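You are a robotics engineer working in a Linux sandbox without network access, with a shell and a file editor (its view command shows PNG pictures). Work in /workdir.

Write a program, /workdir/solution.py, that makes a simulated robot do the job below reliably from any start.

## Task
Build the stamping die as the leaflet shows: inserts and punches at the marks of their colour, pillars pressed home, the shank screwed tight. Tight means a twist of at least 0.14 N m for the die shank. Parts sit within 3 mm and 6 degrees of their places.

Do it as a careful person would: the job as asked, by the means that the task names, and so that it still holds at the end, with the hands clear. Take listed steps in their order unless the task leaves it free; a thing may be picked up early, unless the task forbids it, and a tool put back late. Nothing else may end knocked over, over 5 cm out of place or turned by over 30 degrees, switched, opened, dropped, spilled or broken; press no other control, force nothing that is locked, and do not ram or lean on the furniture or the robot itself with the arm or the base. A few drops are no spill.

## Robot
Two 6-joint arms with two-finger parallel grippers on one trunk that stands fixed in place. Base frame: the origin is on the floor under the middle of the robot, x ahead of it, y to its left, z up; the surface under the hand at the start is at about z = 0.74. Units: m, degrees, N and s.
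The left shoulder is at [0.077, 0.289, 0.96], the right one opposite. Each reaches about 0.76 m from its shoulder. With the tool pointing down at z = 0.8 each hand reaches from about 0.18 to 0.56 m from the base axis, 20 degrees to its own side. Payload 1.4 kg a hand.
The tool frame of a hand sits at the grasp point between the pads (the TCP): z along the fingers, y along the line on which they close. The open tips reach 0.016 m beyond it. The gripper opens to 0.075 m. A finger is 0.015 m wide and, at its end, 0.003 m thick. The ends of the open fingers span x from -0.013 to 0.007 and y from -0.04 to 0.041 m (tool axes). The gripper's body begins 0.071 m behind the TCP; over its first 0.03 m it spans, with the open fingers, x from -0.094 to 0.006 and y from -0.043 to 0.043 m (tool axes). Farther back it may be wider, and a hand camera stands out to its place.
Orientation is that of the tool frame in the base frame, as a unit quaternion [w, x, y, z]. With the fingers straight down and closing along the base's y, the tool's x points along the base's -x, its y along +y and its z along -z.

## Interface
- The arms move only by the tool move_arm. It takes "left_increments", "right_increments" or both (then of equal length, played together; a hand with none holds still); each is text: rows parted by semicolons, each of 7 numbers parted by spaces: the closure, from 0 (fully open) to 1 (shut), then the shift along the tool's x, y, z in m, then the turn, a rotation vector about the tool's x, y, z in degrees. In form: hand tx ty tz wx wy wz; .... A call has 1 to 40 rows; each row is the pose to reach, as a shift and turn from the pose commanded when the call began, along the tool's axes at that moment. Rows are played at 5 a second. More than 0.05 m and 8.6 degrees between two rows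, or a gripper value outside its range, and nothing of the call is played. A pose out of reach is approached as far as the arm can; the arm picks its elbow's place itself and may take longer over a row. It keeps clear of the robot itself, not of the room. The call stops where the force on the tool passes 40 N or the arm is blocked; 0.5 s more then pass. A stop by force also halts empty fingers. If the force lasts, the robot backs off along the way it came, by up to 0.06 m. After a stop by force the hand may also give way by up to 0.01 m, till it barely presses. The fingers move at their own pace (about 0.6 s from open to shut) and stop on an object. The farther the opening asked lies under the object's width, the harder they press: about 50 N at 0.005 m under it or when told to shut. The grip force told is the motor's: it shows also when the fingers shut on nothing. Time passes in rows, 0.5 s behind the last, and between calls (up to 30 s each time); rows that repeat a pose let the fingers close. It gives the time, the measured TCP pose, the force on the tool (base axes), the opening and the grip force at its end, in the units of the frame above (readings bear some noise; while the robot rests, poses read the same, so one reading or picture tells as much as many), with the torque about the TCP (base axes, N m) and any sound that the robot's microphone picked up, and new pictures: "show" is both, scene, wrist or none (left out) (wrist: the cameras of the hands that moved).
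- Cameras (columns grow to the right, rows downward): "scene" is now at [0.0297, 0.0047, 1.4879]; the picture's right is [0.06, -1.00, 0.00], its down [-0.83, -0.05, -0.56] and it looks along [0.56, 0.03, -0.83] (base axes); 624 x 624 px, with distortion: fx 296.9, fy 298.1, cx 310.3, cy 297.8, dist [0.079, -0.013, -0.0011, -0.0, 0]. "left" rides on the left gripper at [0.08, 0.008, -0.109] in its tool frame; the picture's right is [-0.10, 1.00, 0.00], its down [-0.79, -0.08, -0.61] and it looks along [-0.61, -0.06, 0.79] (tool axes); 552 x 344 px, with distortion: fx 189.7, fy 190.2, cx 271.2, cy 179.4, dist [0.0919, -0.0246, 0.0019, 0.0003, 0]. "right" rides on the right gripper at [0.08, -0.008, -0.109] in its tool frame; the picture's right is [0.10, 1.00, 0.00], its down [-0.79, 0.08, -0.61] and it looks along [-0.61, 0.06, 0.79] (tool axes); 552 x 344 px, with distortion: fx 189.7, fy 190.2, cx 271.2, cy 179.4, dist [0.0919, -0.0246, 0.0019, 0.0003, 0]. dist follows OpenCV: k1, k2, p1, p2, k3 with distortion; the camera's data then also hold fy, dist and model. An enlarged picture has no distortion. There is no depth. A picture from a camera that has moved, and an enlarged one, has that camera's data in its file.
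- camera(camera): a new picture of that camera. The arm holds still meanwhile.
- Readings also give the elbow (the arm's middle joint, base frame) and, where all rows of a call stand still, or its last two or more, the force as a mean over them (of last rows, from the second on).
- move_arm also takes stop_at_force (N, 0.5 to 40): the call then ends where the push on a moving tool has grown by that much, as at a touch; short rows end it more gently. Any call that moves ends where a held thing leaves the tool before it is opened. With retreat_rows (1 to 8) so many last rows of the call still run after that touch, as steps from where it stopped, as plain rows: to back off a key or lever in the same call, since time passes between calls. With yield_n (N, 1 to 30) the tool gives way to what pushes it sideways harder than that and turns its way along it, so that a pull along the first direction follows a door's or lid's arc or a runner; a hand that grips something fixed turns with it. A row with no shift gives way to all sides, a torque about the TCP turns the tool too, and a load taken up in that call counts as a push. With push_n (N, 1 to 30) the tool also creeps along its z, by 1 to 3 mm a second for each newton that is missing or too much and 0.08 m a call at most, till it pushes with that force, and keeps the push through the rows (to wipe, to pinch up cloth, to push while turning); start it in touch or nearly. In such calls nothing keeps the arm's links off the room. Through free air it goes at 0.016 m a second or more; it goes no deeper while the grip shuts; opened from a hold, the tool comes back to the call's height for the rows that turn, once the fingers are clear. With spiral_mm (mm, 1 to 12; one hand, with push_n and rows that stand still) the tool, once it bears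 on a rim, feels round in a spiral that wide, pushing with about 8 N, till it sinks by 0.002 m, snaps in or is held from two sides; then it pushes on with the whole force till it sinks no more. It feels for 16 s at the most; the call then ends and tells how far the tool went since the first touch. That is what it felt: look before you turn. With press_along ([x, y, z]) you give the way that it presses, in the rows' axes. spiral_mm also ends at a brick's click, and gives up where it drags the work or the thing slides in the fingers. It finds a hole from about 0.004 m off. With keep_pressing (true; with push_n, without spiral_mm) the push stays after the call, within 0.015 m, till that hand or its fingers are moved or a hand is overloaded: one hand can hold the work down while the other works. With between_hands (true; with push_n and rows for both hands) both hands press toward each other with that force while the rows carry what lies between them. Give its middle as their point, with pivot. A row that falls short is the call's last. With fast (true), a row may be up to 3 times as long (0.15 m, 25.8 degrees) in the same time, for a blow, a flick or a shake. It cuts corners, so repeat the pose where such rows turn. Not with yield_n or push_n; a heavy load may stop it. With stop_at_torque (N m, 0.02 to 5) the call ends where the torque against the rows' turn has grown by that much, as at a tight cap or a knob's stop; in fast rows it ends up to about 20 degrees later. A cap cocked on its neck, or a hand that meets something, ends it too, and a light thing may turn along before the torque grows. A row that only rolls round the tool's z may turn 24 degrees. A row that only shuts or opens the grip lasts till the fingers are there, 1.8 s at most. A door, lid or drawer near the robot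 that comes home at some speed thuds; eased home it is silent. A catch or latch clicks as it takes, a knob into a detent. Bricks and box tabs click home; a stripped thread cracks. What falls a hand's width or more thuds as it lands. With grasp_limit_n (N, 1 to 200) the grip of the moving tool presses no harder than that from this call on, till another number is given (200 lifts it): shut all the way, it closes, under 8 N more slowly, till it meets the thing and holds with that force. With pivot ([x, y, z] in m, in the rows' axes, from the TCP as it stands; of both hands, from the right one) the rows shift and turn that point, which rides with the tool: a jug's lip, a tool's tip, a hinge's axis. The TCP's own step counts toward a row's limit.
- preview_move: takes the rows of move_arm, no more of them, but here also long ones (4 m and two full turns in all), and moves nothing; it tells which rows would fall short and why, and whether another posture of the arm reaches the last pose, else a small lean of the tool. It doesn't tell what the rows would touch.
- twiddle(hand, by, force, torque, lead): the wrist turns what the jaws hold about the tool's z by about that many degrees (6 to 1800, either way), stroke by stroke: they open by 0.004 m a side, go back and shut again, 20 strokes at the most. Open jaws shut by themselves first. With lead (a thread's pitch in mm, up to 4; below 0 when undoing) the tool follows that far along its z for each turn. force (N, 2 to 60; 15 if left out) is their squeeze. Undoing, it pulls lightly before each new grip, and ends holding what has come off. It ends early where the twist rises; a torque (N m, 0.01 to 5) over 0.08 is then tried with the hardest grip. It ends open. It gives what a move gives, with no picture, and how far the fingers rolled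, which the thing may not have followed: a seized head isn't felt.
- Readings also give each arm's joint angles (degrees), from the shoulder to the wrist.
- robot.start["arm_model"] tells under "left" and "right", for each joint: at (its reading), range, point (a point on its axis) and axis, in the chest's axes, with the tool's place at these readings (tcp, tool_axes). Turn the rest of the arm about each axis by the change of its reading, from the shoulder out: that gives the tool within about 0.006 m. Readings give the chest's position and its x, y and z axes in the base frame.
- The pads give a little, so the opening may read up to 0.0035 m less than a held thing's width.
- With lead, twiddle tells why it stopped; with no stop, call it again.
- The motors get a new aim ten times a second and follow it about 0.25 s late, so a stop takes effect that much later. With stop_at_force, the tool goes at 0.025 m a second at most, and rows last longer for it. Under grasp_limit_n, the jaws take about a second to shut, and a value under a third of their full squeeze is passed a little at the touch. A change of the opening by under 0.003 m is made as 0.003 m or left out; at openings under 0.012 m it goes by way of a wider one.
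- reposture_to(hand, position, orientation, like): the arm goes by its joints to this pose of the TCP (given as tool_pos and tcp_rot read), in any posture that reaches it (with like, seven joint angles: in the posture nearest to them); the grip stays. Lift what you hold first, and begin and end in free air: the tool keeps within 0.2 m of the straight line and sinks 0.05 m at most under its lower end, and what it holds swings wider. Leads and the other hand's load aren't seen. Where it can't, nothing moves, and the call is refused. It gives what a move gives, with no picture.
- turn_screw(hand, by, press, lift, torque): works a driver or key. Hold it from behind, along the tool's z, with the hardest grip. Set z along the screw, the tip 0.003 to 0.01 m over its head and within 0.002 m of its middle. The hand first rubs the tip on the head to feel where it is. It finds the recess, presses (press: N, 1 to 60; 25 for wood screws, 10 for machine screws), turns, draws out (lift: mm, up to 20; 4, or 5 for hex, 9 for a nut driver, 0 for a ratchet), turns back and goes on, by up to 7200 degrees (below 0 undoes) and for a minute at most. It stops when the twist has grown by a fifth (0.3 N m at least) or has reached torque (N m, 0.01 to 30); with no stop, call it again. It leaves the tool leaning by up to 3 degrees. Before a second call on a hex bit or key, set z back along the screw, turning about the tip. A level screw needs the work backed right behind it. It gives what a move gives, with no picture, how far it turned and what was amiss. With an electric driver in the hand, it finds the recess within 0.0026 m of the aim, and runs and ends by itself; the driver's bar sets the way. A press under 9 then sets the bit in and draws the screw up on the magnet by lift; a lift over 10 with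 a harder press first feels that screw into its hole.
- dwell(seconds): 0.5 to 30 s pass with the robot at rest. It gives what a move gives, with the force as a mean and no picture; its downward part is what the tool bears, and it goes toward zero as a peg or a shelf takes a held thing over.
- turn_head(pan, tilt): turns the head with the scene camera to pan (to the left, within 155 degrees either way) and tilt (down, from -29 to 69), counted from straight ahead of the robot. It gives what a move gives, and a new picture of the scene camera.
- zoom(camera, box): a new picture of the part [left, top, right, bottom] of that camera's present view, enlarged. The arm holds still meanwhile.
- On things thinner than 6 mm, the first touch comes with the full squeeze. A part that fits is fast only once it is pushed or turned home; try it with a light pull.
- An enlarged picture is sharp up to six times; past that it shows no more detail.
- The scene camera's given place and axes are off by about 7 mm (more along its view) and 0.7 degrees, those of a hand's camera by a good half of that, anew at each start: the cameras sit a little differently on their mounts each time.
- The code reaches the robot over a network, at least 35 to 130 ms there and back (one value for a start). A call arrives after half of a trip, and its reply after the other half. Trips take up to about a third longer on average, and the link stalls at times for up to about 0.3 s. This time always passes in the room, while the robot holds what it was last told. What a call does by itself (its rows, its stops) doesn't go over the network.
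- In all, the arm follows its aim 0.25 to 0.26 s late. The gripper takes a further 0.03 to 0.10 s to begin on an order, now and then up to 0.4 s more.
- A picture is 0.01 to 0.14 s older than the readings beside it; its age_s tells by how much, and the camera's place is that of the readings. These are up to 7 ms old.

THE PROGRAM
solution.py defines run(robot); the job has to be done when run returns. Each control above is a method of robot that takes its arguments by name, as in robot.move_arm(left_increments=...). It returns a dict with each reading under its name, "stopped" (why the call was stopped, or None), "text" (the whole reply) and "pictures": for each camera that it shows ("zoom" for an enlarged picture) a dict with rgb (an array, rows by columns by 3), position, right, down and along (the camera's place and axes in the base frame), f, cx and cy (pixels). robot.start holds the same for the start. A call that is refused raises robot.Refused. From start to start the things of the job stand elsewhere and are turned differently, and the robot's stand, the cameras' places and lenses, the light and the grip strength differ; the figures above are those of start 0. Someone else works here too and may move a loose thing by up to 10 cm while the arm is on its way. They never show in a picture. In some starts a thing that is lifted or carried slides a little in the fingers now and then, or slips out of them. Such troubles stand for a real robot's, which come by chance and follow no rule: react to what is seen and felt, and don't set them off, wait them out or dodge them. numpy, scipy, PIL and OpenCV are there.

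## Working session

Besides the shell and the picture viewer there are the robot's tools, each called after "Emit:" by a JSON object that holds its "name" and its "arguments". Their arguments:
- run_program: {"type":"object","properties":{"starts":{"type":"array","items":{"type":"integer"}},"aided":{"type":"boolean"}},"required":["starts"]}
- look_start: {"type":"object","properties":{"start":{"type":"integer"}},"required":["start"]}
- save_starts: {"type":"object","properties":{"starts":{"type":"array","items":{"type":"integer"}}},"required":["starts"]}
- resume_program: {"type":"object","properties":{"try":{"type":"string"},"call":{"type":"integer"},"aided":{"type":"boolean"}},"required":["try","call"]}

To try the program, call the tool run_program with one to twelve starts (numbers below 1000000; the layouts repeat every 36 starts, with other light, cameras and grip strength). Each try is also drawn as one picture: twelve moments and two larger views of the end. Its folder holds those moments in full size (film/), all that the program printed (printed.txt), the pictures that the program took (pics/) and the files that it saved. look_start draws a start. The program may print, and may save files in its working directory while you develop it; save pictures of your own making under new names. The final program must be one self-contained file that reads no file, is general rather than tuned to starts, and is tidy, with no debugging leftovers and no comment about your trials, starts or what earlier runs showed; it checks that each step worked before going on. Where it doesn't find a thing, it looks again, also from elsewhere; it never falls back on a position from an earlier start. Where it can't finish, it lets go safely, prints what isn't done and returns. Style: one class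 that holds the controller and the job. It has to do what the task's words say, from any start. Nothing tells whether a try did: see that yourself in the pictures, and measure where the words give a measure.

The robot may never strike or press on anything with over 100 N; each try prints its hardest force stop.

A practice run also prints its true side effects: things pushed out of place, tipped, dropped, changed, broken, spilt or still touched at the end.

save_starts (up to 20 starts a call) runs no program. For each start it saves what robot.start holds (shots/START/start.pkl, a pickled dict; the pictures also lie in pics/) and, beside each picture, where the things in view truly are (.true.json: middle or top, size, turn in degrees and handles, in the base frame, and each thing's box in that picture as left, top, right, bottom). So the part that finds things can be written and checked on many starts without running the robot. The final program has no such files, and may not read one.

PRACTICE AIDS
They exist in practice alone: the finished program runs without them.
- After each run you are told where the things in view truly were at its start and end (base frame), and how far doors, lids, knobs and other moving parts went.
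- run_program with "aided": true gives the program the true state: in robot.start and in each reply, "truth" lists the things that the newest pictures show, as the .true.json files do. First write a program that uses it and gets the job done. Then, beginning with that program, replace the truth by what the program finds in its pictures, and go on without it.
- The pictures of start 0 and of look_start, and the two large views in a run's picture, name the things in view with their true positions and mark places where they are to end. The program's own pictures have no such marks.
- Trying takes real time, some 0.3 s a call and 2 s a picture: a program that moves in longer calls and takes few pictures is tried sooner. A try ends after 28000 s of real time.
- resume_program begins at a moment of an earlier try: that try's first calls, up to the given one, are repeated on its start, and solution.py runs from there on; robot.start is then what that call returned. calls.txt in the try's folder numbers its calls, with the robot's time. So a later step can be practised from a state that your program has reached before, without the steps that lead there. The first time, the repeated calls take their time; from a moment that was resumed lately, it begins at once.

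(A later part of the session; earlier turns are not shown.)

```bash
cd /workdir; cat src/e_look.py
```

```text
    # ---- looking

    def camera(self, name, source):
        """The true pose of a camera, from its given pose or from the joints of its arm."""
        return source @ self.scene_error if name == "scene" else self.tool(name, source) @ self.arms[name].eye

    def look(self, camera, points, margin=0):
        """An enlarged view that takes in the points and a margin round them."""
        lens = self.lenses[camera]
        local = carry(inv(self.camera(camera, self.scene_pose if camera == "scene" else self.joints(camera))), points)
        local = np.vstack([local + [margin, margin, 0], local - [margin, margin, 0]])
        flat = local[:, :2] / np.maximum(local[:, 2:], 20)
        bend = 1 + lens["dist"][0] * np.minimum((flat**2).sum(1, keepdims=True), 1.5)
        size = np.array(lens["size"])
        pixels = np.clip(lens["f"] * flat * bend + [lens["cx"], lens["cy"]], 0, size)
        half = size / 2 * np.clip((np.ptp(pixels, axis=0) / size).max() * 1.1, 1 / 6, 1)
        middle = np.clip((pixels.min(0) + pixels.max(0)) / 2, half, size - half)
        box = [int(value) for value in np.r_[middle - half, middle + half].round()]
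        picture = self.robot.zoom(camera=camera, box=box)["pictures"]["zoom"]
        if camera == "scene":
            source = camera_pose(picture)
            own = [(PALM, self.tool(hand)) for hand in self.arms]
        else:
            source = inverse(camera, camera_pose(picture) @ inv(self.arms[camera].mount))
            own = [(shape, self.tool(camera, source)) for shape in (fingers(self.width(camera)), Record(solids=PALM.solids[:1]))]
        return make_view(picture["rgb"], self.camera(camera, source), picture["f"], (picture["cx"], picture["cy"]),
                         camera=camera, source=source, own=own + [CROSSBAR])

    def panorama(self):
        """One sharp view of the bench, pieced together from enlarged scene pictures."""
        tiles = [self.look("scene", outline(560, 470, 0, TABLE, (460, y))) for y in (-340, 120, 580)]
        whole = Record(**vars(tiles[1]))
        whole.focal, whole.centre = 850.0, np.zeros(2)
        border = project(whole, outline(640, 1420, 0, TABLE, (480, 120)))
        whole.centre = -border.min(0)
        size = tuple(int(value) for value in np.ptp(border, axis=0))
        rgb = np.zeros((*size[::-1], 3), np.uint8)
        for tile in tiles[::2] + tiles[1:2]:
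            zoom = whole.focal / tile.focal
            warp = np.c_[zoom * np.eye(2), whole.centre - zoom * tile.centre]
            cv2.warpAffine(tile.rgb, warp, size, rgb, cv2.INTER_LINEAR, cv2.BORDER_TRANSPARENT)
        return make_view(rgb, whole.pose, whole.focal, whole.centre, camera="scene", source=whole.source, own=whole.own)

    def identify(self, view, part, low, high, spread):
        """The best match for a part on the table between two corners; after trouble also for the ways it may have fallen."""
        others = self.obstacles(part) + view.own
        maps = masked_maps(view, others)
        if part.traces:  # it may have rolled to the mat's rim
            maps[0] = np.maximum(maps[0], 0.7 * (1 - maps[main_colour(part.name)]) * (main_colour(part.name) != GREY))
        guesses = [] if part.pose is None else [(part.kind, part.pose)]
        for kind in part.kinds() if self.failures or part.kind in FALLS else [part.kind]:
            found = search([(view, maps)], kind, low, high)
            guesses += [(kind, pose) for score, pose in found[:4] if score > max(0.85 * found[0][0], 0.5)]
        if part is self.shoe:  # its ends look much alike
            guesses += [(kind, pose @ at(yaw=180)) for kind, pose in guesses]
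            guesses = [(kind, pose) for kind, pose in guesses if part.pose is None or pose[:3, 0] @ part.pose[:3, 0] > 0]
        fits = [match(view, maps, kind, pose, others, spread) for kind, pose in guesses]
        good = [fit for fit in fits if fit.merit > 1.15 and self.plausible(view, part, fit)]
        if part.pose is not None and part.kind in FALLS and fits[0].support > 0.38:
            good.append(fits[0])  # seen from low down, a lying part may have no table behind it
        return max(good, key=lambda fit: fit.merit, default=None)

    def plausible(self, view, part, fit):
        """Whether a match is neither a fixture of the bench, nor inside another thing, nor one that proved wrong."""
        pose = grounded(fit.pose, view)
        if fit.kind in FALLS and self.clutter is not None and read_bench(self.clutter[main_colour(fit.kind)], pose[:3, 3]):
            return False
        if view.camera == "scene" and any(norm(place - pose[:2, 3]) < 12 for place in part.traces[1:]):
            return False
        return not part.traces or self.gap(part, fit.kind, pose) > -3

    def gap(self, part, kind, pose):
        """How far the part, lying so, would be from the other things; negative if it would be in one."""
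        return clearance(carry(pose, skin(SHAPES[kind], 5)), self.obstacles(part))

    def spot(self, view, part, reach, spread=RESTING):
        """The match for a part near where it is thought to be, turned as little as its symmetry allows."""
        fit = self.identify(view, part, part.pose[:2, 3] - reach, part.pose[:2, 3] + reach, spread)
        if fit:
            turn = max(at(yaw=HANDLING[fit.kind].turns), key=lambda turn: (fit.pose @ turn)[:3, 0] @ part.pose[:3, 0])
            axes = np.kron(np.eye(2), turn[:3, :3])
            fit.pose, fit.information = fit.pose @ turn, axes.T @ fit.information @ axes
        return fit

    def locate(self, view, parts, low=BENCH[0], high=BENCH[1]):
        """Searches the view for those of the parts whose place is unknown, the clearest matches first."""
        for least in (1.35, 0):
            for part in parts:
                if part.pose is None:
                    fit = self.identify(view, part, low, high, SCENE_SPREAD)
                    if fit and fit.merit > least:
                        part.kind, part.pose = fit.kind, grounded(fit.pose, view)

    def viewpoint(self, hand, point, bearing, tilt, distance):
        """A tool pose from which the hand's camera looks at the point."""
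        reach = point - SHOULDERS[hand]
        pose = pointing(np.degrees(np.arctan2(reach[1], reach[0])) + bearing, tilt)
        return at(*(point - carry(pose @ self.arms[hand].eye, [distance * unit(np.array([0, -0.35, 1]))])[0])) @ pose

    def sees(self, hand, pose, points):
        """Whether the hand's camera has the points clear of the trunk, with the tool at this pose."""
        return hidden(points, (pose @ self.arms[hand].eye)[:3, 3], [CROSSBAR], 0).mean() < 0.15

    def visit(self, hand, point, wanted):
        """Brings the hand's camera as near as it can to the wanted bearing, tilt and distance from the point."""
        options = np.array(list(itertools.product(range(-90, 91, 15), range(-40, 41, 10), range(190, 400, 30))))
        points, obstacles = self.hand_skin(hand), self.obstacles()
        for option in options[np.argsort(norm((options - wanted) / [30, 15, 50], axis=1))]:
            pose = self.viewpoint(hand, point, *option)
            joints = self.joints_for(hand, pose)
            if (slack(joints) > 5 and self.sees(hand, pose, point + outline(24, 24, 12))
                    and self.room(hand, joints, points, obstacles, TABLE + 40) > 22):
                self.travel(hand, pose)
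                return True
        return False

    # ---- learning the errors of arms and cameras

    def learn_eye(self, hand):
        """Finds the hand's camera relative to the fingers that it sees."""
        arm, bodies = self.arms[hand], [(fingers(self.width(hand)), self.tool(hand))]
        view = self.look(hand, carry(self.tool(hand), outline(40, 110, 0, 0)))
        fit = align(view, bodies, [], view.pose, (4, 4, 4, 0.4, 0.4, 0.4))
        if fit.support > 0.5:
            arm.eye = inv(self.tool(hand)) @ inv(fit.move) @ self.tool(hand) @ arm.eye
        return fit.support > 0.5

    def note(self, view, part, fit):
        if fit is None:
            return
        covariance = inv(fit.information + 1e-3 * np.eye(6)) + np.diag(np.square([0.7, 0.7, 0.7, 0.2, 0.2, 0.2]))
        self.sightings.append(Record(camera=view.camera, source=view.source, part=self.parts.index(part),
                                     seen=inv(view.pose) @ fit.pose, weight=np.linalg.cholesky(inv(covariance)).T))

    def adjust(self):
        """Fits the errors of joints, tools and scene camera, and the sighted parts' places, to all sightings."""
        sighted = sorted({sighting.part for sighting in self.sightings})
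        spread = np.r_[ARM_SPREAD, ARM_SPREAD, 5, 5, 8, 0.6, 0.6, 0.6]
        places = {index: self.parts[index].pose for index in sighted}

        def misfit(values):
            for (hand, arm), (base, joints, tip) in zip(self.arms.items(), values[:36].reshape(2, 3, 6)):
                arm.base = at(*SHOULDERS[hand]) @ motion(base + BASE_LEAN) @ at(*-SHOULDERS[hand])
                arm.offsets, arm.tip = joints, motion(tip)
            self.scene_error = motion(values[36:42])
            for index, (x, y, yaw) in zip(sighted, values[42:].reshape(-1, 3)):
                self.parts[index].pose = places[index] @ at(x, y, yaw=yaw)
            return np.concatenate([values[:42] / spread] + [
                sighting.weight @ vector_of(inv(self.camera(sighting.camera, sighting.source) @ sighting.seen)
                                            @ self.parts[sighting.part].pose) for sighting in self.sightings])

        misfit(least_squares(misfit, np.zeros(42 + 3 * len(sighted)), loss="soft_l1", f_scale=2, ftol=1e-4).x)

    def calibrate(self, overview):
        """Looks at the shoe and at things to the sides with each hand from several sides."""
        self.sightings = []
        self.note(overview, self.shoe, self.spot(overview, self.shoe, 15, SCENE_SPREAD))
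        loose = [part for part in self.parts if part.kind in LOOSE and part.pose is not None]
        for hand, shoulder in SHOULDERS.items():
            self.use(hand)
            plan = [(self.shoe, 0, 0), (self.shoe, -60, 10), (self.shoe, 60, -10)]
            for place, tilt in (((480, 0), 25), ((250, shoulder[1] / 2), 0)):
                part = min(loose, key=lambda part: norm(part.pose[:2, 3] - shoulder[:2] - place) - 3 * HANDLING[part.kind].width)
                self.note(overview, part, self.spot(overview, part, 15, SCENE_SPREAD))
                plan.append((part, 0, tilt))
            knows_eye, seen = False, 0
            for part, bearing, tilt in plan:
                if self.visit(hand, part.pose[:3, 3], (bearing, tilt, 220 if seen else 280)):
                    knows_eye = knows_eye or self.learn_eye(hand)
                    view = self.look(hand, corners_of([body(part)]), 20 if seen else 45)
                    fit = self.spot(view, part, 20 if seen else 60, (4, 4, 5, 1, 1, 3) if seen else (6, 6, 12, 3, 3, 4))
                    if fit:
                        self.note(view, part, fit)
                        self.adjust()
                        seen += 1
            if seen < 2 or not knows_eye:
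                self.sightings = []
                self.adjust()
                raise Trouble(f"the {hand} arm could not be calibrated")

    # ---- taking stock

    def read_rack(self, view):
        """Tells which part stands at which place of the rack; the parts also fix the rack's pose along its length."""
        kinds, racks = ("pillar", *RACKED), self.rack.pose @ at(np.arange(-60.0, 61, 3))
        slots = at(np.array(RACK_PLACES, float), z=np.array([[RACKED[kind]] for kind in kinds]))
        scores = np.stack([likeness(view, view.colours, SHAPES[kind], racks[:, None] @ row)
                           for kind, row in zip(kinds, slots)], 1)
        choices = [linear_sum_assignment(table, maximize=True) for table in scores]
        best = np.argmax([table[choice].sum() for table, choice in zip(scores, choices)])
        rack, slots = racks[best], slots[choices[best]]
        bodies = [(SHAPES["rack"], rack)] + [(SHAPES[kind], rack @ slot) for kind, slot in zip(kinds, slots)]
        self.rack.pose = grounded(align(view, bodies, view.own, rack, (3, 3, 5, 0.7, 0.7, 1)).move @ rack, view)
        self.parts += [Part(kind, self.rack.pose @ slot, "racked") for kind, slot in zip(kinds, slots)]

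    def read_marks(self, view):
        """Tells the station of each colour from the marks on the shoe."""
        patches = carry(self.shoe.pose @ at(np.array(STATIONS, float), MARK_ROW, 24), outline(8, 3, 0))
        shares = [read_maps(view.colours, COLOURS.index(colour), project(view, patches)).mean(1) for colour in MARKS]
        rows, columns = linear_sum_assignment(shares, maximize=True)
        self.stations = {MARKS[row]: STATIONS[column] for row, column in zip(rows, columns)}
        return np.array(shares)[rows, columns].min()

    def map_mat(self, view):
        """Maps where each colour shows on things that are none of the job's, and how far each place is from the mat's edge."""
        axes = [np.arange(low, high, GRID) for low, high in zip(*BENCH)]
        pixels = project(view, np.stack(np.meshgrid(*axes, [TABLE], indexing="ij"), -1)[:, :, 0])
        strange = (view.colours > 0.5) & ~cover(view, self.obstacles() + view.own, 10)
        self.clutter = [cv2.dilate(np.uint8(read_maps(strange, colour, pixels) & inside(view, pixels)), None)
                        for colour in range(len(COLOURS))]
        movable = cover(view, [body(part) for part in self.parts if part.kind in HANDLING and part.state == "loose"
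                               and part.pose is not None], 10)
        mat = read_maps(((view.colours[0] > 0.5) | movable)[None], 0, pixels) & inside(view, pixels)
        mat = cv2.medianBlur(mat.astype(np.uint8), 3)
        _, regions, sizes, _ = cv2.connectedComponentsWithStats(mat, connectivity=4)
        mat = np.pad(regions[1:-1, 1:-1] == 1 + sizes[1:, cv2.CC_STAT_AREA].argmax(), 1)
        self.mat = GRID * cv2.distanceTransform(mat.astype(np.uint8), cv2.DIST_L2, 3)

    def inland(self, points):
        return read_bench(self.mat, points).min(-1)

    def seek(self, parts):
        """Looks for missing parts with the hands' cameras, first where the scene camera cannot see."""
        behind = self.shoe.pose[:2, 3] + (110, 0)
        for place in [(175, y) for y in range(-480, 760, 200)] + [behind + (0, y) for y in (-90, 90)]:
            if all(part.pose is not None for part in parts):
                break
            hand = "left" if place[1] > 0 else "right"
            self.use(hand)
            if self.visit(hand, np.r_[place, TABLE], (0, 0, 280)):
                view = self.look(hand, outline(200, 320, 0, TABLE, place))
                self.locate(view, parts, np.subtract(place, (70, 130)), np.add(place, (70, 130)))

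    def take_stock(self, view):
        """Finds anew the loose things that the view does not show where they were."""
        loose = [part for part in self.parts if part.state in ("loose", "propped") and part is not self.shoe]
        for part in loose:
            if part.state == "propped" or part.pose is not None and not self.confirm(view, part):
                part.lose(part.pose)
        self.locate(view, loose)

    def confirm(self, view, part):
        """Whether the view bears out a part's pose, or at least cannot tell."""
        others = self.obstacles(part) + view.own
        if hidden(corners_of([body(part)]), view.pose[:3, 3], others, 0).mean() > 0.15:
            return True
        fit = match(view, masked_maps(view, others), part.kind, part.pose, others, SCENE_SPREAD)
        part.pose = grounded(fit.pose, view)
        return fit.merit > 1.2

    def check_ground(self, hand, point):
        """Makes sure that nothing unknown stands round the point of the bench that the hand goes down to."""
        ground = point * [1, 1, 0] + [(x, y, TABLE + 12) for x in range(-60, 61, 4) for y in range(-60, 61, 4) if np.hypot(x, y) < 60]
        view = self.look(hand, ground)
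        known = cover(view, self.obstacles() + view.own, int(8 * view.focal / norm(point - view.pose[:3, 3])))
        pixels = project(view, ground)
        odd = read_maps(((view.colours[0] < 0.5) & ~known)[None], 0, pixels) & inside(view, pixels)
        if np.sum(odd & (self.inland(ground[:, None]) > 30)) > 8:
            raise Trouble("something new is in the way")

    def survey(self):
        """Finds everything on the bench, and calibrates on the way."""
        self.turn_head(self.random.uniform(-4, 4) * self.failures)
        self.calibrate(self.overlook())
        view = self.overlook()
        if self.read_marks(view) < 0.5:
            raise Trouble("the marks on the shoe cannot be read")
        self.map_mat(view)
        self.seek(self.parts)

    def overlook(self):
        """Finds all that the scene camera shows, from scratch."""
        self.use(None)
        view = self.panorama()
        self.parts = [part for part in self.parts if part.state != "racked"]
        for part in self.parts:
            part.pose = None
        self.locate(view, self.parts)
        if self.shoe.pose is None or self.rack.pose is None:
            raise Trouble("the shoe or the rack is not to be seen")
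        self.read_rack(view)
        return view

    def turn_head(self, pan):
        self.reading = self.robot.turn_head(pan=pan, tilt=55)
        self.scene_pose = camera_pose(self.reading["pictures"]["scene"])

    # ---- finding a part that fell

    def heights(self, places, radius):
        """How high the known things stand within a radius of each place."""
        cloud = np.vstack([carry(pose, skin(shape, 10)) for shape, pose in self.obstacles() if shape is not SHAPES["leaflet"]])
        return np.where(norm(places[:, None, :2] - cloud[:, :2], axis=2) < radius, cloud[:, 2], TABLE).max(1)

    def rests(self, places, part):
        """The places at each height at which the part could lie on the things there, or stick in them."""
        size = np.ptp(corners_of([(SHAPES[part.name], at())]), axis=0).max()
        under, beside = (self.heights(places, radius)[:, None] for radius in (7, size / 2 + 7))
        levels = np.arange(TABLE, beside.max() + 6, 6)
        sunk = HANDLING[part.name].rise - HOVER + 3
        rows, columns = np.nonzero((levels > under - sunk) & (levels < beside + 6) & (beside > TABLE))
        return np.c_[places[rows, :2], levels[columns]]

    def circle(self, hand, place):
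        """Views of a place from three sides, with the camera's pose corrected by the die if that is near."""
        self.use(hand)
        self.set_opening(hand, OPEN)
        point, views = np.r_[place, min(self.heights(place[None], 40)[0], TABLE + 70) + 15], []
        for bearing in np.array([-60, 0, 60]) + self.random.uniform(-20, 20):
            if self.visit(hand, point, (bearing, 0, 280)):
                views.append(self.look(hand, outline(260, 260, 0, point[2], place)))
        for view in views if norm(place - self.shoe.pose[:2, 3]) < 150 else []:
            fit = align(view, [body(part) for part in self.assembly()], view.own, self.shoe.pose @ at(z=40), DIE_SPREAD)
            if fit.support > 0.4:
                view.pose = inv(fit.move) @ view.pose
        return views

    def sight(self, view, part):
        """The view with maps of its colours and edges in which the known things say little for the part."""
        colour, maps = main_colour(part.name), view.colours.copy()
        for other in sorted((other for other in self.parts if other.pose is not None), key=lambda other: other.pose[2, 3]):
            mask = cover(view, [body(other)])
            maps[colour, mask] = view.colours[colour, mask] * (0.5 if main_colour(other.kind) == colour else 1)
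        maps[0] = np.maximum(maps[0], 1 - maps[colour])
        maps[:, cover(view, view.own)] = 0.4
        novel = np.ones(maps.shape[1:], np.float32)
        for pixel in project(view, visible_edges(view, self.obstacles(), view.own)[:, :3]):
            cv2.circle(novel, pixel.round().astype(int), 2, 0.25, -1)
        view.soft = np.stack([2 * cv2.GaussianBlur(layer * novel, (0, 0), 2.0) for layer in view.edges])
        return view, maps

    def verify(self, sights, kind, pose, spread, state):
        """Aligns a kind of part with several views at once, and rates it by those that show it."""
        known, points = self.obstacles(), skin(SHAPES[kind], 7)
        for share in (1, 0.4):
            fits = [match(view, maps, kind, pose, known + view.own, np.multiply(spread, share)) for view, maps in sights]
            weights = [fit.information * fit.support + 1e-3 * np.eye(6) for fit in fits]
            pose = pose @ motion(np.linalg.solve(sum(weights), sum(
                weight @ vector_of(inv(pose) @ fit.pose) for weight, fit in zip(weights, fits))))
        cloud = carry(pose, points)
        shown = [np.mean(inside(view, project(view, cloud)) & ~hidden(cloud, view.pose[:3, 3], known + view.own, -1)) for view, _ in sights]
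        merit = np.average([fit.merit for fit in fits] + [0.9], weights=shown + [0.5]) - 0.2 * (1 - pose[2, 2])
        return Record(kind=kind, pose=pose, state=state, merit=merit, fits=fits, shown=shown)

    def fallen_fits(self, views, part, place):
        """Matches for a part near a place: first on the table, then on other things, leaning or sticking in them."""
        sights = [self.sight(view, part) for view in views]
        for view in views:
            fit = self.identify(view, part, place - 130, place + 130, RESTING)
            if fit:
                fit = self.verify(sights, fit.kind, grounded(fit.pose, view), RESTING, "loose")
                fit.merit += 0.08
                yield fit
        for kind in dict.fromkeys([part.name] + part.kinds()) if views else []:
            for _, pose in search(sights, kind, place - 90, place + 90, lambda places: self.rests(places, part))[:4]:
                yield self.verify(sights, kind, pose, (3, 3, 3, 6, 6, 6), "propped")

    def find_fallen(self, views, part, place):
        """The best match for a part near a place, or None."""
        best = max(self.fallen_fits(views, part, place), key=lambda fit: fit.merit, default=None)
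        return best if best and best.merit > 1.2 else None
```

```bash
cd /workdir; sed -n 200,253p src/b_shapes.py; cat src/d_robot.py
```

```text
    "pillar": join(block(14, 14, 7, 0, 116, side="any", bevel=2), rim(10, 10, 5, 116, density=2),
                   rim(13.8, 13.8, 6.9, 0, density=2)),
    "stripper": plate("grey", 10, 17, PUNCH_SLOTS),
    "holder": plate("black", 10, 23.5, PUNCH_SLOTS, "black"),
    "top plate": plate("blue", 14, 17, [rim(12.8, 12.8, 6.4, 14)], "blue"),
    "spring": join(block(25.5, 25.5, 12.75, 0, 32, "red", "red"), rim(15.2, 15.2, 7.6, 32), halo(26, 26, 13, 32)),
    "bush": join(block(28, 28, 14, 0, 3.5, "bronze"), block(21, 21, 10.5, 3.5, 22, "bronze", bevel=1.2),
                 rim(15.4, 15.4, 7.7, 22), rim(28, 28, 14, 3.5), halo(28, 28, 14, 3.5)),
    "shank": join(block(10, 10, 5, 0, 11, crisp=False), block(27.5, 27.5, 13.75, 11, 26, side="black"),
                  block(20, 20, 10, 26, 48, bevel=1.5), rim(17, 17, 8.5, 48)),
    **{colour + " insert": insert(colour) for colour in MARKS},
    **{colour + " punch": punch(colour) for colour in MARKS},
}


def fall(kind, turn, hold, width, after=None, symmetry=360):
    """A way in which a part may lie after a fall, with the point and the width to hold it by.

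    A quarter turn that takes its x axis down makes it the kind after; by default it then stands upright.
    """
    return Record(kind=kind, turn=turn, hold=hold, width=width, after=after or kind, symmetry=symmetry)


FALLS = {
    "guide on its side": fall("guide", at(roll=90), (0, 0, 14), 28, "guide on end", 180),
    "guide on end": fall("guide", at(yaw=180) @ at(pitch=90), (0, 0, 14), 10, symmetry=180),
    "lying spring": fall("spring", at(pitch=-90), (0, 0, 16), 26, symmetry=180),
    "lying bush": fall("bush", at(pitch=-101), (0, 0, 16), 21),
    "upturned bush": fall("bush", at(pitch=180), (0, 0, 5), 28, "lying bush", 15),
    "lying pillar": fall("pillar", at(pitch=-90), (0, 0, 96), 14),
    "lying shank": fall("shank", at(pitch=-99), (0, 0, 39), 20),
}
for mark in MARKS:
    FALLS |= {
        f"{mark} insert on its face": fall(f"{mark} insert", at(pitch=-90), (0, 0, 14), 25),
        f"{mark} insert on its side": fall(f"{mark} insert", at(pitch=-90) @ at(yaw=90), (0, 0, 14), 21),
        f"upturned {mark} insert": fall(f"{mark} insert", at(pitch=180), (0, 0, 10), 25, f"{mark} insert on its face", 180),
        f"{mark} punch on its face": fall(f"{mark} punch", at(pitch=-86.5), (0, 0, 64), 19),
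        f"{mark} punch on its side": fall(f"{mark} punch", at(pitch=-86.5) @ at(yaw=90), (0, 0, 64), 15),
    }
SHAPES |= {name: toppled(SHAPES[way.kind], way.turn, way.hold) for name, way in FALLS.items()}
HEADINGS = {"leaflet": range(-40, 41, 5), "rack": range(-120, -59, 5), "shoe": range(0, 360, 15), "spring": [0], "bush": [0],
            **{name: range(0, way.symmetry, 15) for name, way in FALLS.items()}}
PALM = join(block(100, 92, 10, -130, -69, centre=(-44, 0)), block(76, 76, 38, -205, -130, centre=(-44, 0)),
            wedge(22, (66, -96), (98, -109), (98, -122), (75, -145), (6, -140), (6, -112)))
PALM_SKIN = skin(PALM, 12)
CROSSBAR = block(244, 880, 5, 805, 852, centre=(42, 0)), at()
# The robot refuses poses in which this hull of the hand enters this hull of the trunk.
HULL = skin(join(solid(np.array([(x, side * y, z) for z, y, back in ((13, 38, -6), (-12, 42, -26), (-48, 58, -52))
                                 for x in (2, back) for side in (-1, 1)], float)),
                 block(86, 116, 1, -110, -48, centre=(-41, 0)), block(66, 66, 33, -205, -110, centre=(-44, 0)),
                 wedge(4, (70, -105), (90, -110), (71, -142), (20, -115))), 12)
TRUNK = join(wedge(445, (-80, 785), (165, 785), (171, 791), (171, 860), (165, 866), (-80, 866)),
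             *[block(160, 160, 80, 869, 1015, centre=shoulder[:2]) for shoulder in SHOULDERS.values()]), at()
# ---------------------------------------------------------------- the robot and the job

STIFFNESS = np.array([80.0, 80.0, 80.0, 10.0, 10.0, 10.0])  # N m for each radian
FRICTION = np.array([0.2, 0.38, 0.22, 0.2, 0.2, 0.15])  # degrees that a joint stays behind its aim
OPEN = 75.0
SLACK = 4.0  # how much wider than a part the fingers open to let go
APPROACH = 50.0  # how far above a part the hand stops to look
HOVER = 16.0  # how far over a rim a held part stops for a look, at least
DRAW = 50.0  # how far a part is drawn up out of the rack
ANY_TILT = range(-35, 56, 5)
RIGHTING = ((50, 0), (-40, 180))  # tilts and skews of grips that leave room for a quarter turn
HOPS = ((0, 0), (1.7, 0), (-1.7, 0), (0, 1.3), (0, -1.3), (3.4, 0), (-3.4, 0), (2, 1.5), (2, -1.5), (-2, 1.5), (-2, -1.5))
PRESS = (18, 23, 28, 33)  # the pushes tried on a pillar
RESTING = (3, 3, 3, 0.4, 0.4, 4)  # how far a thing on the table may be from a rough match
DIE_SPREAD = (2.5, 2.5, 2.5, 0.6, 0.6, 0.5)
SCENE_SPREAD = (3, 3, 5, 0.7, 0.7, 3)
ARM_SPREAD = (3, 3, 2, 0.3, 0.6, 0.1, *[2.0] * 6, 1.5, 1.5, 1.5, 0.4, 0.4, 0.4)  # errors of base, joints and tool
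BASE_LEAN = (0, 0, 0, 0, -0.9, 0)
BENCH = (124, -620), (820, 850)
GRID = 5.0
TRIES = 12
STRIDE = 10.0
TRAIL = 105.0  # how far behind the hole a towed plate has its pivot
RACKED = {"pillar": 5, **{colour + " punch": 5 for colour in MARKS}, "shank": 23}  # heights of their lower ends
PLATES = ("stripper", "top plate", "holder")
LOOSE = (*PLATES, "guide", "guide", "spring", "spring", "bush", "bush", *(colour + " insert" for colour in MARKS))
ORDER = (*(colour + " insert" for colour in MARKS), "guide", "guide", "pillar", "pillar", "stripper", "spring", "spring",
         "bush", "bush", "holder", *(colour + " punch" for colour in MARKS), "top plate", "shank")


def handling(width, height, depth, seat=0, rims=(), symmetry=180, weight=0.0, push=4.0, proud=3.5,
             tilts=range(-10, 26, 5), skews=(0,), leans=(0,), short=0):
    """How a kind of part is gripped and fitted.

    The fingers close on its width and reach down from its top by depth. It rests at the height seat
    above the bench, or by up to proud above that, and on its way down it has to pass rims at the given heights.
    It is let go so far short of its seat. Set down with one of the leans, it still comes to stand.
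    """
    return Record(width=width, height=height, depth=depth, seat=seat, rims=rims, weight=weight, push=push,
                  proud=proud, tilts=tilts, skews=(0, 180) if symmetry == 360 else skews, leans=leans, short=short,
                  rise=max(rims, default=seat) - seat + max(HOVER, 0.75 * depth), turns=np.arange(0, 360, symmetry))


def fallen_handling(name):
    way = FALLS[name]
    middle = carry(SHAPES[name].rest, [way.hold])[0, 2]
    reach = min(7, middle - 1.5)
    return handling(way.width, middle + reach, 2 * reach, symmetry=way.symmetry, weight=HANDLING[way.kind].weight,
                    short=10 * ("punch" in name))


HANDLING = {
    "shoe": handling(32, 24, 10, symmetry=360),
    "guide": handling(10, 28, 7, 8, (24,), weight=1.6),
    "pillar": handling(14, 116, 34, 8, (24,), 15, 1.4, 9),
    "stripper": handling(56, 10, 8.5, 36, (124,), weight=5.8),
    "spring": handling(26, 32, 15, 46, (124,), 15, 0.4, 2),
    "bush": handling(21, 22, 12, 78, (124,), 15, 0.4, 2, leans=(0, -12, 12)),
    "holder": handling(56, 10, 8.5, 82, (124, 100), weight=5.8),
    "top plate": handling(56, 14, 11, 104, (124,), weight=2.8),
    "shank": handling(27.5, 48, 33, 107, (118,), 15, 1.3, proud=8, tilts=[0]),
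    **{colour + " insert": handling(25, 25, 8, 8, (24,), weight=0.5, skews=(0, 90)) for colour in MARKS},
    **{colour + " punch": handling(19, 67, 10, 37, (92, 46), weight=0.7) for colour in MARKS},
}
HANDLING |= {name: fallen_handling(name) for name in FALLS}


def read_pose(position, matrix):
    left, _, right = np.linalg.svd(matrix)
    pose = at(*1000 * np.asarray(position))
    pose[:3, :3] = left @ right
    return pose


def camera_pose(picture):
    return read_pose(picture["position"], np.transpose([picture["right"], picture["down"], picture["along"]]))


def make_view(rgb, pose, focal, centre, **more):
    smooth = cv2.GaussianBlur(rgb.astype(np.float32), (0, 0), 0.7)
    return Record(rgb=rgb, smooth=smooth, colours=colour_maps(smooth), edges=edge_maps(smooth),
                  pose=pose, focal=focal, centre=np.asarray(centre), **more)


def read_bench(layer, points):
    """The values of a map of the bench at these points."""
    return read_maps(layer[None], 0, ((points[..., :2] - BENCH[0]) / GRID)[..., ::-1])


def body(part):
    return SHAPES[part.kind], part.pose


def corners_of(bodies):
    return np.vstack([carry(pose, piece.corners) for shape, pose in bodies for piece in shape.solids])


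def upright(pose):
    """A frame at the same place and heading whose z is vertical."""
    return at(*pose[:3, 3], yaw=heading(pose))


def grounded(pose, view):
    """The pose slid along the line of sight until it stands flat on the table."""
    sight = pose[:3, 3] - view.pose[:3, 3]
    return at(*(pose[:3, 3] + sight * (TABLE - pose[2, 3]) / sight[2]), yaw=heading(pose))


class Part:
    """A thing on the bench; its state is fixed, loose, propped on other things, racked, stuck short of its seat, or fitted.

    Its kind is its name, or the way it lies if it has fallen over. Its pose is None while it is lost.
    Its traces are where it was lost and then where it was wrongly thought to be.
    """

    def __init__(self, name, pose=None, state="loose"):
        self.name, self.kind, self.pose, self.state = name, name, pose, state
        self.seat, self.home, self.traces = None, pose, []

    def lose(self, last):
        self.pose, self.state = None, "loose"
        self.traces.append(last[:2, 3])

    def kinds(self):
        """The ways it can lie about."""
        return [self.name] * (self.name not in RACKED) + [kind for kind, way in FALLS.items() if way.kind == self.name]

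    def draw(self):
        """How far it has to go straight up to come free."""
        return {"racked": DRAW, "loose": 12}.get(self.state, max(HANDLING[self.kind].rise, 25))


class Trouble(Exception):
    """A step did not work."""


def grips(kind, tilt, skew=0):
    """The tool's poses in a part's frame, one for each turn that leaves the part the same."""
    how, lean = HANDLING[kind], np.radians(tilt)
    pads = how.height - how.depth + how.depth / 2 * np.cos(lean) + 6.4 * abs(np.sin(lean))
    return at(z=pads) @ pointing(how.turns + skew, tilt) @ at(z=how.depth / 2 - FINGER[0, 0])


def strain(joints):
    """How awkward a posture is; infinite where the arm cannot take it."""
    margins = np.nan_to_num(np.minimum(joints - JOINT_LOW, JOINT_HIGH - joints), nan=-99)
    cost = (np.clip(1 - margins / [20, 15, 30, 15, 30, 15], 0, 1) ** 2).sum(-1) * 2 + (joints[..., 5] / 250) ** 2
    return np.where(margins.min(-1) > 2, cost, np.inf)


def tight(loads):
    """Whether the twists felt while screwing (N m) show a tight screw."""
    return loads[-1] >= 0.4 or min(loads[-4:]) >= 0.22


def eased(count):
    """Shares of a way, with a gentle start and end."""
    share = np.arange(1, count + 1) / count
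    return share - 0.6 * np.sin(2 * np.pi * share) / (2 * np.pi)


class DieBuilder:
    """Finds the parts, learns the errors of arms and cameras, and builds the die step by step."""

    def __init__(self, robot):
        self.robot = robot
        self.reading = robot.start
        self.lenses = {name: {key: value for key, value in picture.items() if key != "rgb"} | {"size": picture["rgb"].shape[1::-1]}
                       for name, picture in robot.start["pictures"].items()}
        self.scene_error = np.eye(4)
        self.scene_pose = camera_pose(self.lenses["scene"])
        self.arms = {}
        for hand in SHOULDERS:
            mount = inv(self.read_tool(hand)) @ camera_pose(self.lenses[hand])
            self.arms[hand] = Record(mount=mount, eye=mount, base=np.eye(4), offsets=np.zeros(6), tip=np.eye(4),
                                     aim=self.joints(hand), lag=np.zeros(6), trim=np.zeros(6), force=np.zeros(3),
                                     lost=False, opening=OPEN, held=None, grip=None, span=None, snags=0)
        self.parts = [Part("leaflet", state="fixed"), Part("rack", state="fixed"), *(Part(kind) for kind in ("shoe", *LOOSE))]
        self.rack, self.shoe = self.parts[1:3]
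        self.shoe.seat = np.eye(4)
        self.sightings = []
        self.stations = {}
        self.mat, self.clutter = None, None
        self.heard = ""
        self.failures = 0
        self.random = np.random.default_rng(0)

    # ---- where the hands are

    def read_tool(self, hand):
        matrix = Rotation.from_quat(np.roll(self.reading[hand + "_tcp_rot"], -1)).as_matrix()
        return read_pose(self.reading[hand + "_tool_pos"], matrix)

    def joints(self, hand):
        return inverse(hand, self.read_tool(hand))

    def tool(self, hand, joints=None):
        """The true pose of the tool at these joint readings, by default the present ones."""
        arm = self.arms[hand]
        return arm.base @ forward(hand, (self.joints(hand) if joints is None else joints) + arm.offsets) @ arm.tip

    def joints_for(self, hand, pose):
        arm = self.arms[hand]
        return inverse(hand, inv(arm.base) @ pose @ inv(arm.tip)) - arm.offsets

    def nearest_hand(self, pose):
        return min(self.arms, key=lambda hand: norm(pose[:3, 3] - SHOULDERS[hand]))

    def width(self, hand):
        return 1000 * self.reading[hand + "_opening"]

    # ---- moving

    def play(self, hand, aims, **options):
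        """Sends joint aims as rows."""
        arm = self.arms[hand]
        for first in range(0, len(aims), 24):
            chunk = np.asarray(aims[first:first + 24])
            steps = vector_of(inv(forward(hand, arm.aim)) @ forward(hand, chunk)) * [1e-3, 1e-3, 1e-3, 1, 1, 1]
            text = ";".join(" ".join(f"{value:.6f}" for value in (1 - arm.opening / OPEN, *step)) for step in steps)
            self.reading = self.robot.move_arm(**{hand + "_increments": text}, **options)
            arm.aim = chunk[-1]
            self.heard += self.reading.get("heard") or ""
            if self.reading["stopped"] or "out of reach" in self.reading["text"]:
                arm.aim, arm.force, arm.lost = self.joints(hand), np.zeros(3), True
                raise Trouble(self.reading["stopped"] or "a move fell short")

    def regain(self, hand):
        """Makes the arm's aim known again after a call that ended early or moved the arm by itself."""
        arm, pose = self.arms[hand], self.read_tool(hand)
        try:
            self.reading = self.robot.reposture_to(hand=hand, position=list(pose[:3, 3] / 1000), orientation=list(
                np.roll(Rotation.from_matrix(pose[:3, :3]).as_quat(), 1)))
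        except self.robot.Refused:
            return
        arm.aim, arm.lost = inverse(hand, pose), False

    def give(self, hand, joints, force):
        """How far the joints give while the tool exerts this force."""
        torque = (jacobian(hand, joints)[..., :3] * np.asarray(force)[..., None, :]).sum(-1) / 1000
        return np.degrees(torque / STIFFNESS)

    def follow(self, hand, path, force=None, free=True):
        """Takes the joints along a path, allowing for friction and for the force that the tool is to exert."""
        arm = self.arms[hand]
        force = arm.force if force is None else np.asarray(force, float)
        place, lags = self.joints(hand), []
        for joints in path:
            moving = np.abs(joints - place) > 0.1
            arm.lag = np.where(moving, np.sign(joints - place) * FRICTION, arm.lag)
            place = np.where(moving, joints, place)
            lags.append(arm.lag + arm.trim)
        forces = np.linspace(arm.force, force, len(path) + 1)[1:]
        arm.force = force
        self.play(hand, self.limited(hand, path + self.give(hand, path, forces) + lags))
        if free and self.tool(hand)[2, 3] < self.tool(hand, path[-1])[2, 3] + 8:
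            arm.trim = np.clip(arm.trim + 0.35 * (path[-1] - self.joints(hand)), -1.5, 1.5)

    def limited(self, hand, aims):
        """The aims, with more put in wherever a step would be too long for one row."""
        aims = np.vstack([self.arms[hand].aim, aims])
        poses = forward(hand, aims)
        steps = vector_of(inv(poses[:-1]) @ poses[1:])
        counts = np.maximum(norm(steps[:, :3], axis=1) / 45, norm(steps[:, 3:], axis=1) / 6.5).astype(int) + 1
        return np.vstack([np.linspace(a, b, count + 1)[1:] for a, b, count in zip(aims, aims[1:], counts)])

    def line(self, hand, start, goal, pace):
        """Joints along a straight way of the tool, at so many mm a row."""
        way = vector_of(inv(start) @ goal)
        count = int(max(norm(way[:3]), 6 * norm(way[3:])) / pace) + 2
        return self.joints_for(hand, start @ motion(eased(count)[:, None] * way))

    def glide(self, hand, goal, pace=8.0, force=None, free=True):
        path = self.line(hand, self.tool(hand), goal, pace)
        if slack(path).min() < -4:
            raise Trouble("a straight move leaves the arm's reach")
        self.follow(hand, path, force, free)

    def miss(self, hand, goal, point=(0, 0, 0)):
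        """How far a point that rides with the tool is from where the goal would have it."""
        return (carry(self.tool(hand), [point]) - carry(goal, [point]))[0]

    def set_opening(self, hand, opening):
        arm = self.arms[hand]
        arm.opening = float(np.clip(opening, 0, OPEN))
        self.play(hand, [arm.aim])

    # ---- keeping clear

    def obstacles(self, *leave_out):
        """The bodies of all things whose place is known, but for those in the hands."""
        leave_out += tuple(arm.held for arm in self.arms.values())
        return [body(part) for part in self.parts if part.pose is not None and part not in leave_out]

    def hand_skin(self, hand, opening=None):
        """Points all over the hand and what it holds, or over the empty hand at some opening."""
        arm = self.arms[hand]
        if opening is None and arm.held:
            return np.vstack([self.hand_skin(hand, arm.span), carry(arm.grip, skin(SHAPES[arm.held.kind], 7))])
        return np.vstack([PALM_SKIN, skin(fingers(arm.opening if opening is None else opening), 5)])

    def routes(self, hand, start, goal):
        """Joint paths from start to goal, from the direct one to ones that draw up and in at both ends."""
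        def drawn(joints, rise):
            pose = self.tool(hand, joints)
            inward = unit((SHOULDERS[hand] - pose[:3, 3]) * [1, 1, 0])
            shifts = at(*(np.arange(0, 200, 20)[:, None] * inward).T)[:, None]
            options = self.joints_for(hand, shifts @ [backed(pose, rise), at(z=rise) @ pose]).reshape(-1, 6)
            return next((option for option in options if slack(option) > 3), joints - [0, rise / 8, 0, 0, 0, 0])

        low = min(self.tool(hand, joints)[2, 3] for joints in (start, goal))
        for height in (None, low + 40, low + 80, 915, 955, 1000, 1050):
            stops = [start, goal]
            if height:
                stops[1:1] = [drawn(joints, max(height - self.tool(hand, joints)[2, 3], 0)) for joints in stops]
            lengths = np.cumsum([0] + [np.abs((b - a) * [1, 1, 0.8, 0.6, 0.6, 0.6]).max() + 1e-3 for a, b in zip(stops, stops[1:])])
            way = eased(int(lengths[-1] / 2.6) + 2) * lengths[-1]
            yield np.transpose([np.interp(way, lengths, column) for column in np.transpose(stops)])

    def room(self, hand, joints, points, obstacles, floor=TABLE, push=0.0):
        """The least gap that the hand's points and the forearm keep at these joints, also while pushing down."""
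        arm = self.arms[hand]
        chain = arm.base @ np.array(frames(hand, np.atleast_2d(joints) + arm.offsets))
        cloud = carry(chain[-1] @ arm.tip, points)
        forearm = carry(chain[2], np.linspace([-60, 0, 60], LINKS[3], 8))
        aims = forward(hand, joints + self.give(hand, joints, -push * UP) if push else joints)
        return min(clearance(cloud, obstacles), clearance(cloud[:, len(PALM_SKIN):], [CROSSBAR]),
                   clearance(forearm, obstacles, 65) - 40, clearance(carry(aims, HULL), [TRUNK]) + min(self.failures, 3),
                   cloud[..., 2].min() - floor, cloud[:, :len(PALM_SKIN), 2].min() - TABLE)

    def travel(self, hand, goal):
        """Goes to a pose through free air."""
        if self.arms[hand].lost:
            self.regain(hand)
        start, end = self.joints(hand), self.joints_for(hand, goal)
        if slack(end) < -2:
            raise Trouble("a pose is out of reach")
        points, obstacles = self.hand_skin(hand), self.obstacles()
        wanted = min(18, 0.8 * self.room(hand, np.array([start, end]), points, obstacles))
        best, widest = None, -np.inf
        for path in self.routes(hand, start, end):
            room = self.room(hand, path, points, obstacles)
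            if room > widest:
                best, widest = path, room
            if room >= wanted:
                break
        if widest < min(wanted, 2):
            raise Trouble("there is no free way to a pose")
        self.follow(hand, best)
        if norm(self.miss(hand, goal)) > 22:
            raise Trouble("the hand is held up on its way")

    def withdraw(self, hand):
        """Draws the hand up until it is clear of everything, as far as the arm reaches."""
        points, obstacles = self.hand_skin(hand), self.obstacles()
        poses = backed(self.tool(hand), np.arange(20, 150, 10))
        goal = None
        for pose, joints in zip(poses, self.joints_for(hand, poses)):
            if slack(joints) < 0:
                break
            goal = pose
            if self.room(hand, joints, points, obstacles) > 14:
                break
        if goal is not None:
            self.glide(hand, goal, free=False)

    def use(self, working):
        """Takes the other hands out of the way and out of the scene camera's view."""
        for hand, shoulder in SHOULDERS.items():
            side = np.sign(shoulder[1])
            goal = at(130, side * 590, 1000) @ pointing(side * 50, 0)
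            if hand != working and norm(self.miss(hand, goal)) > 50:
                self.travel(hand, goal)
```

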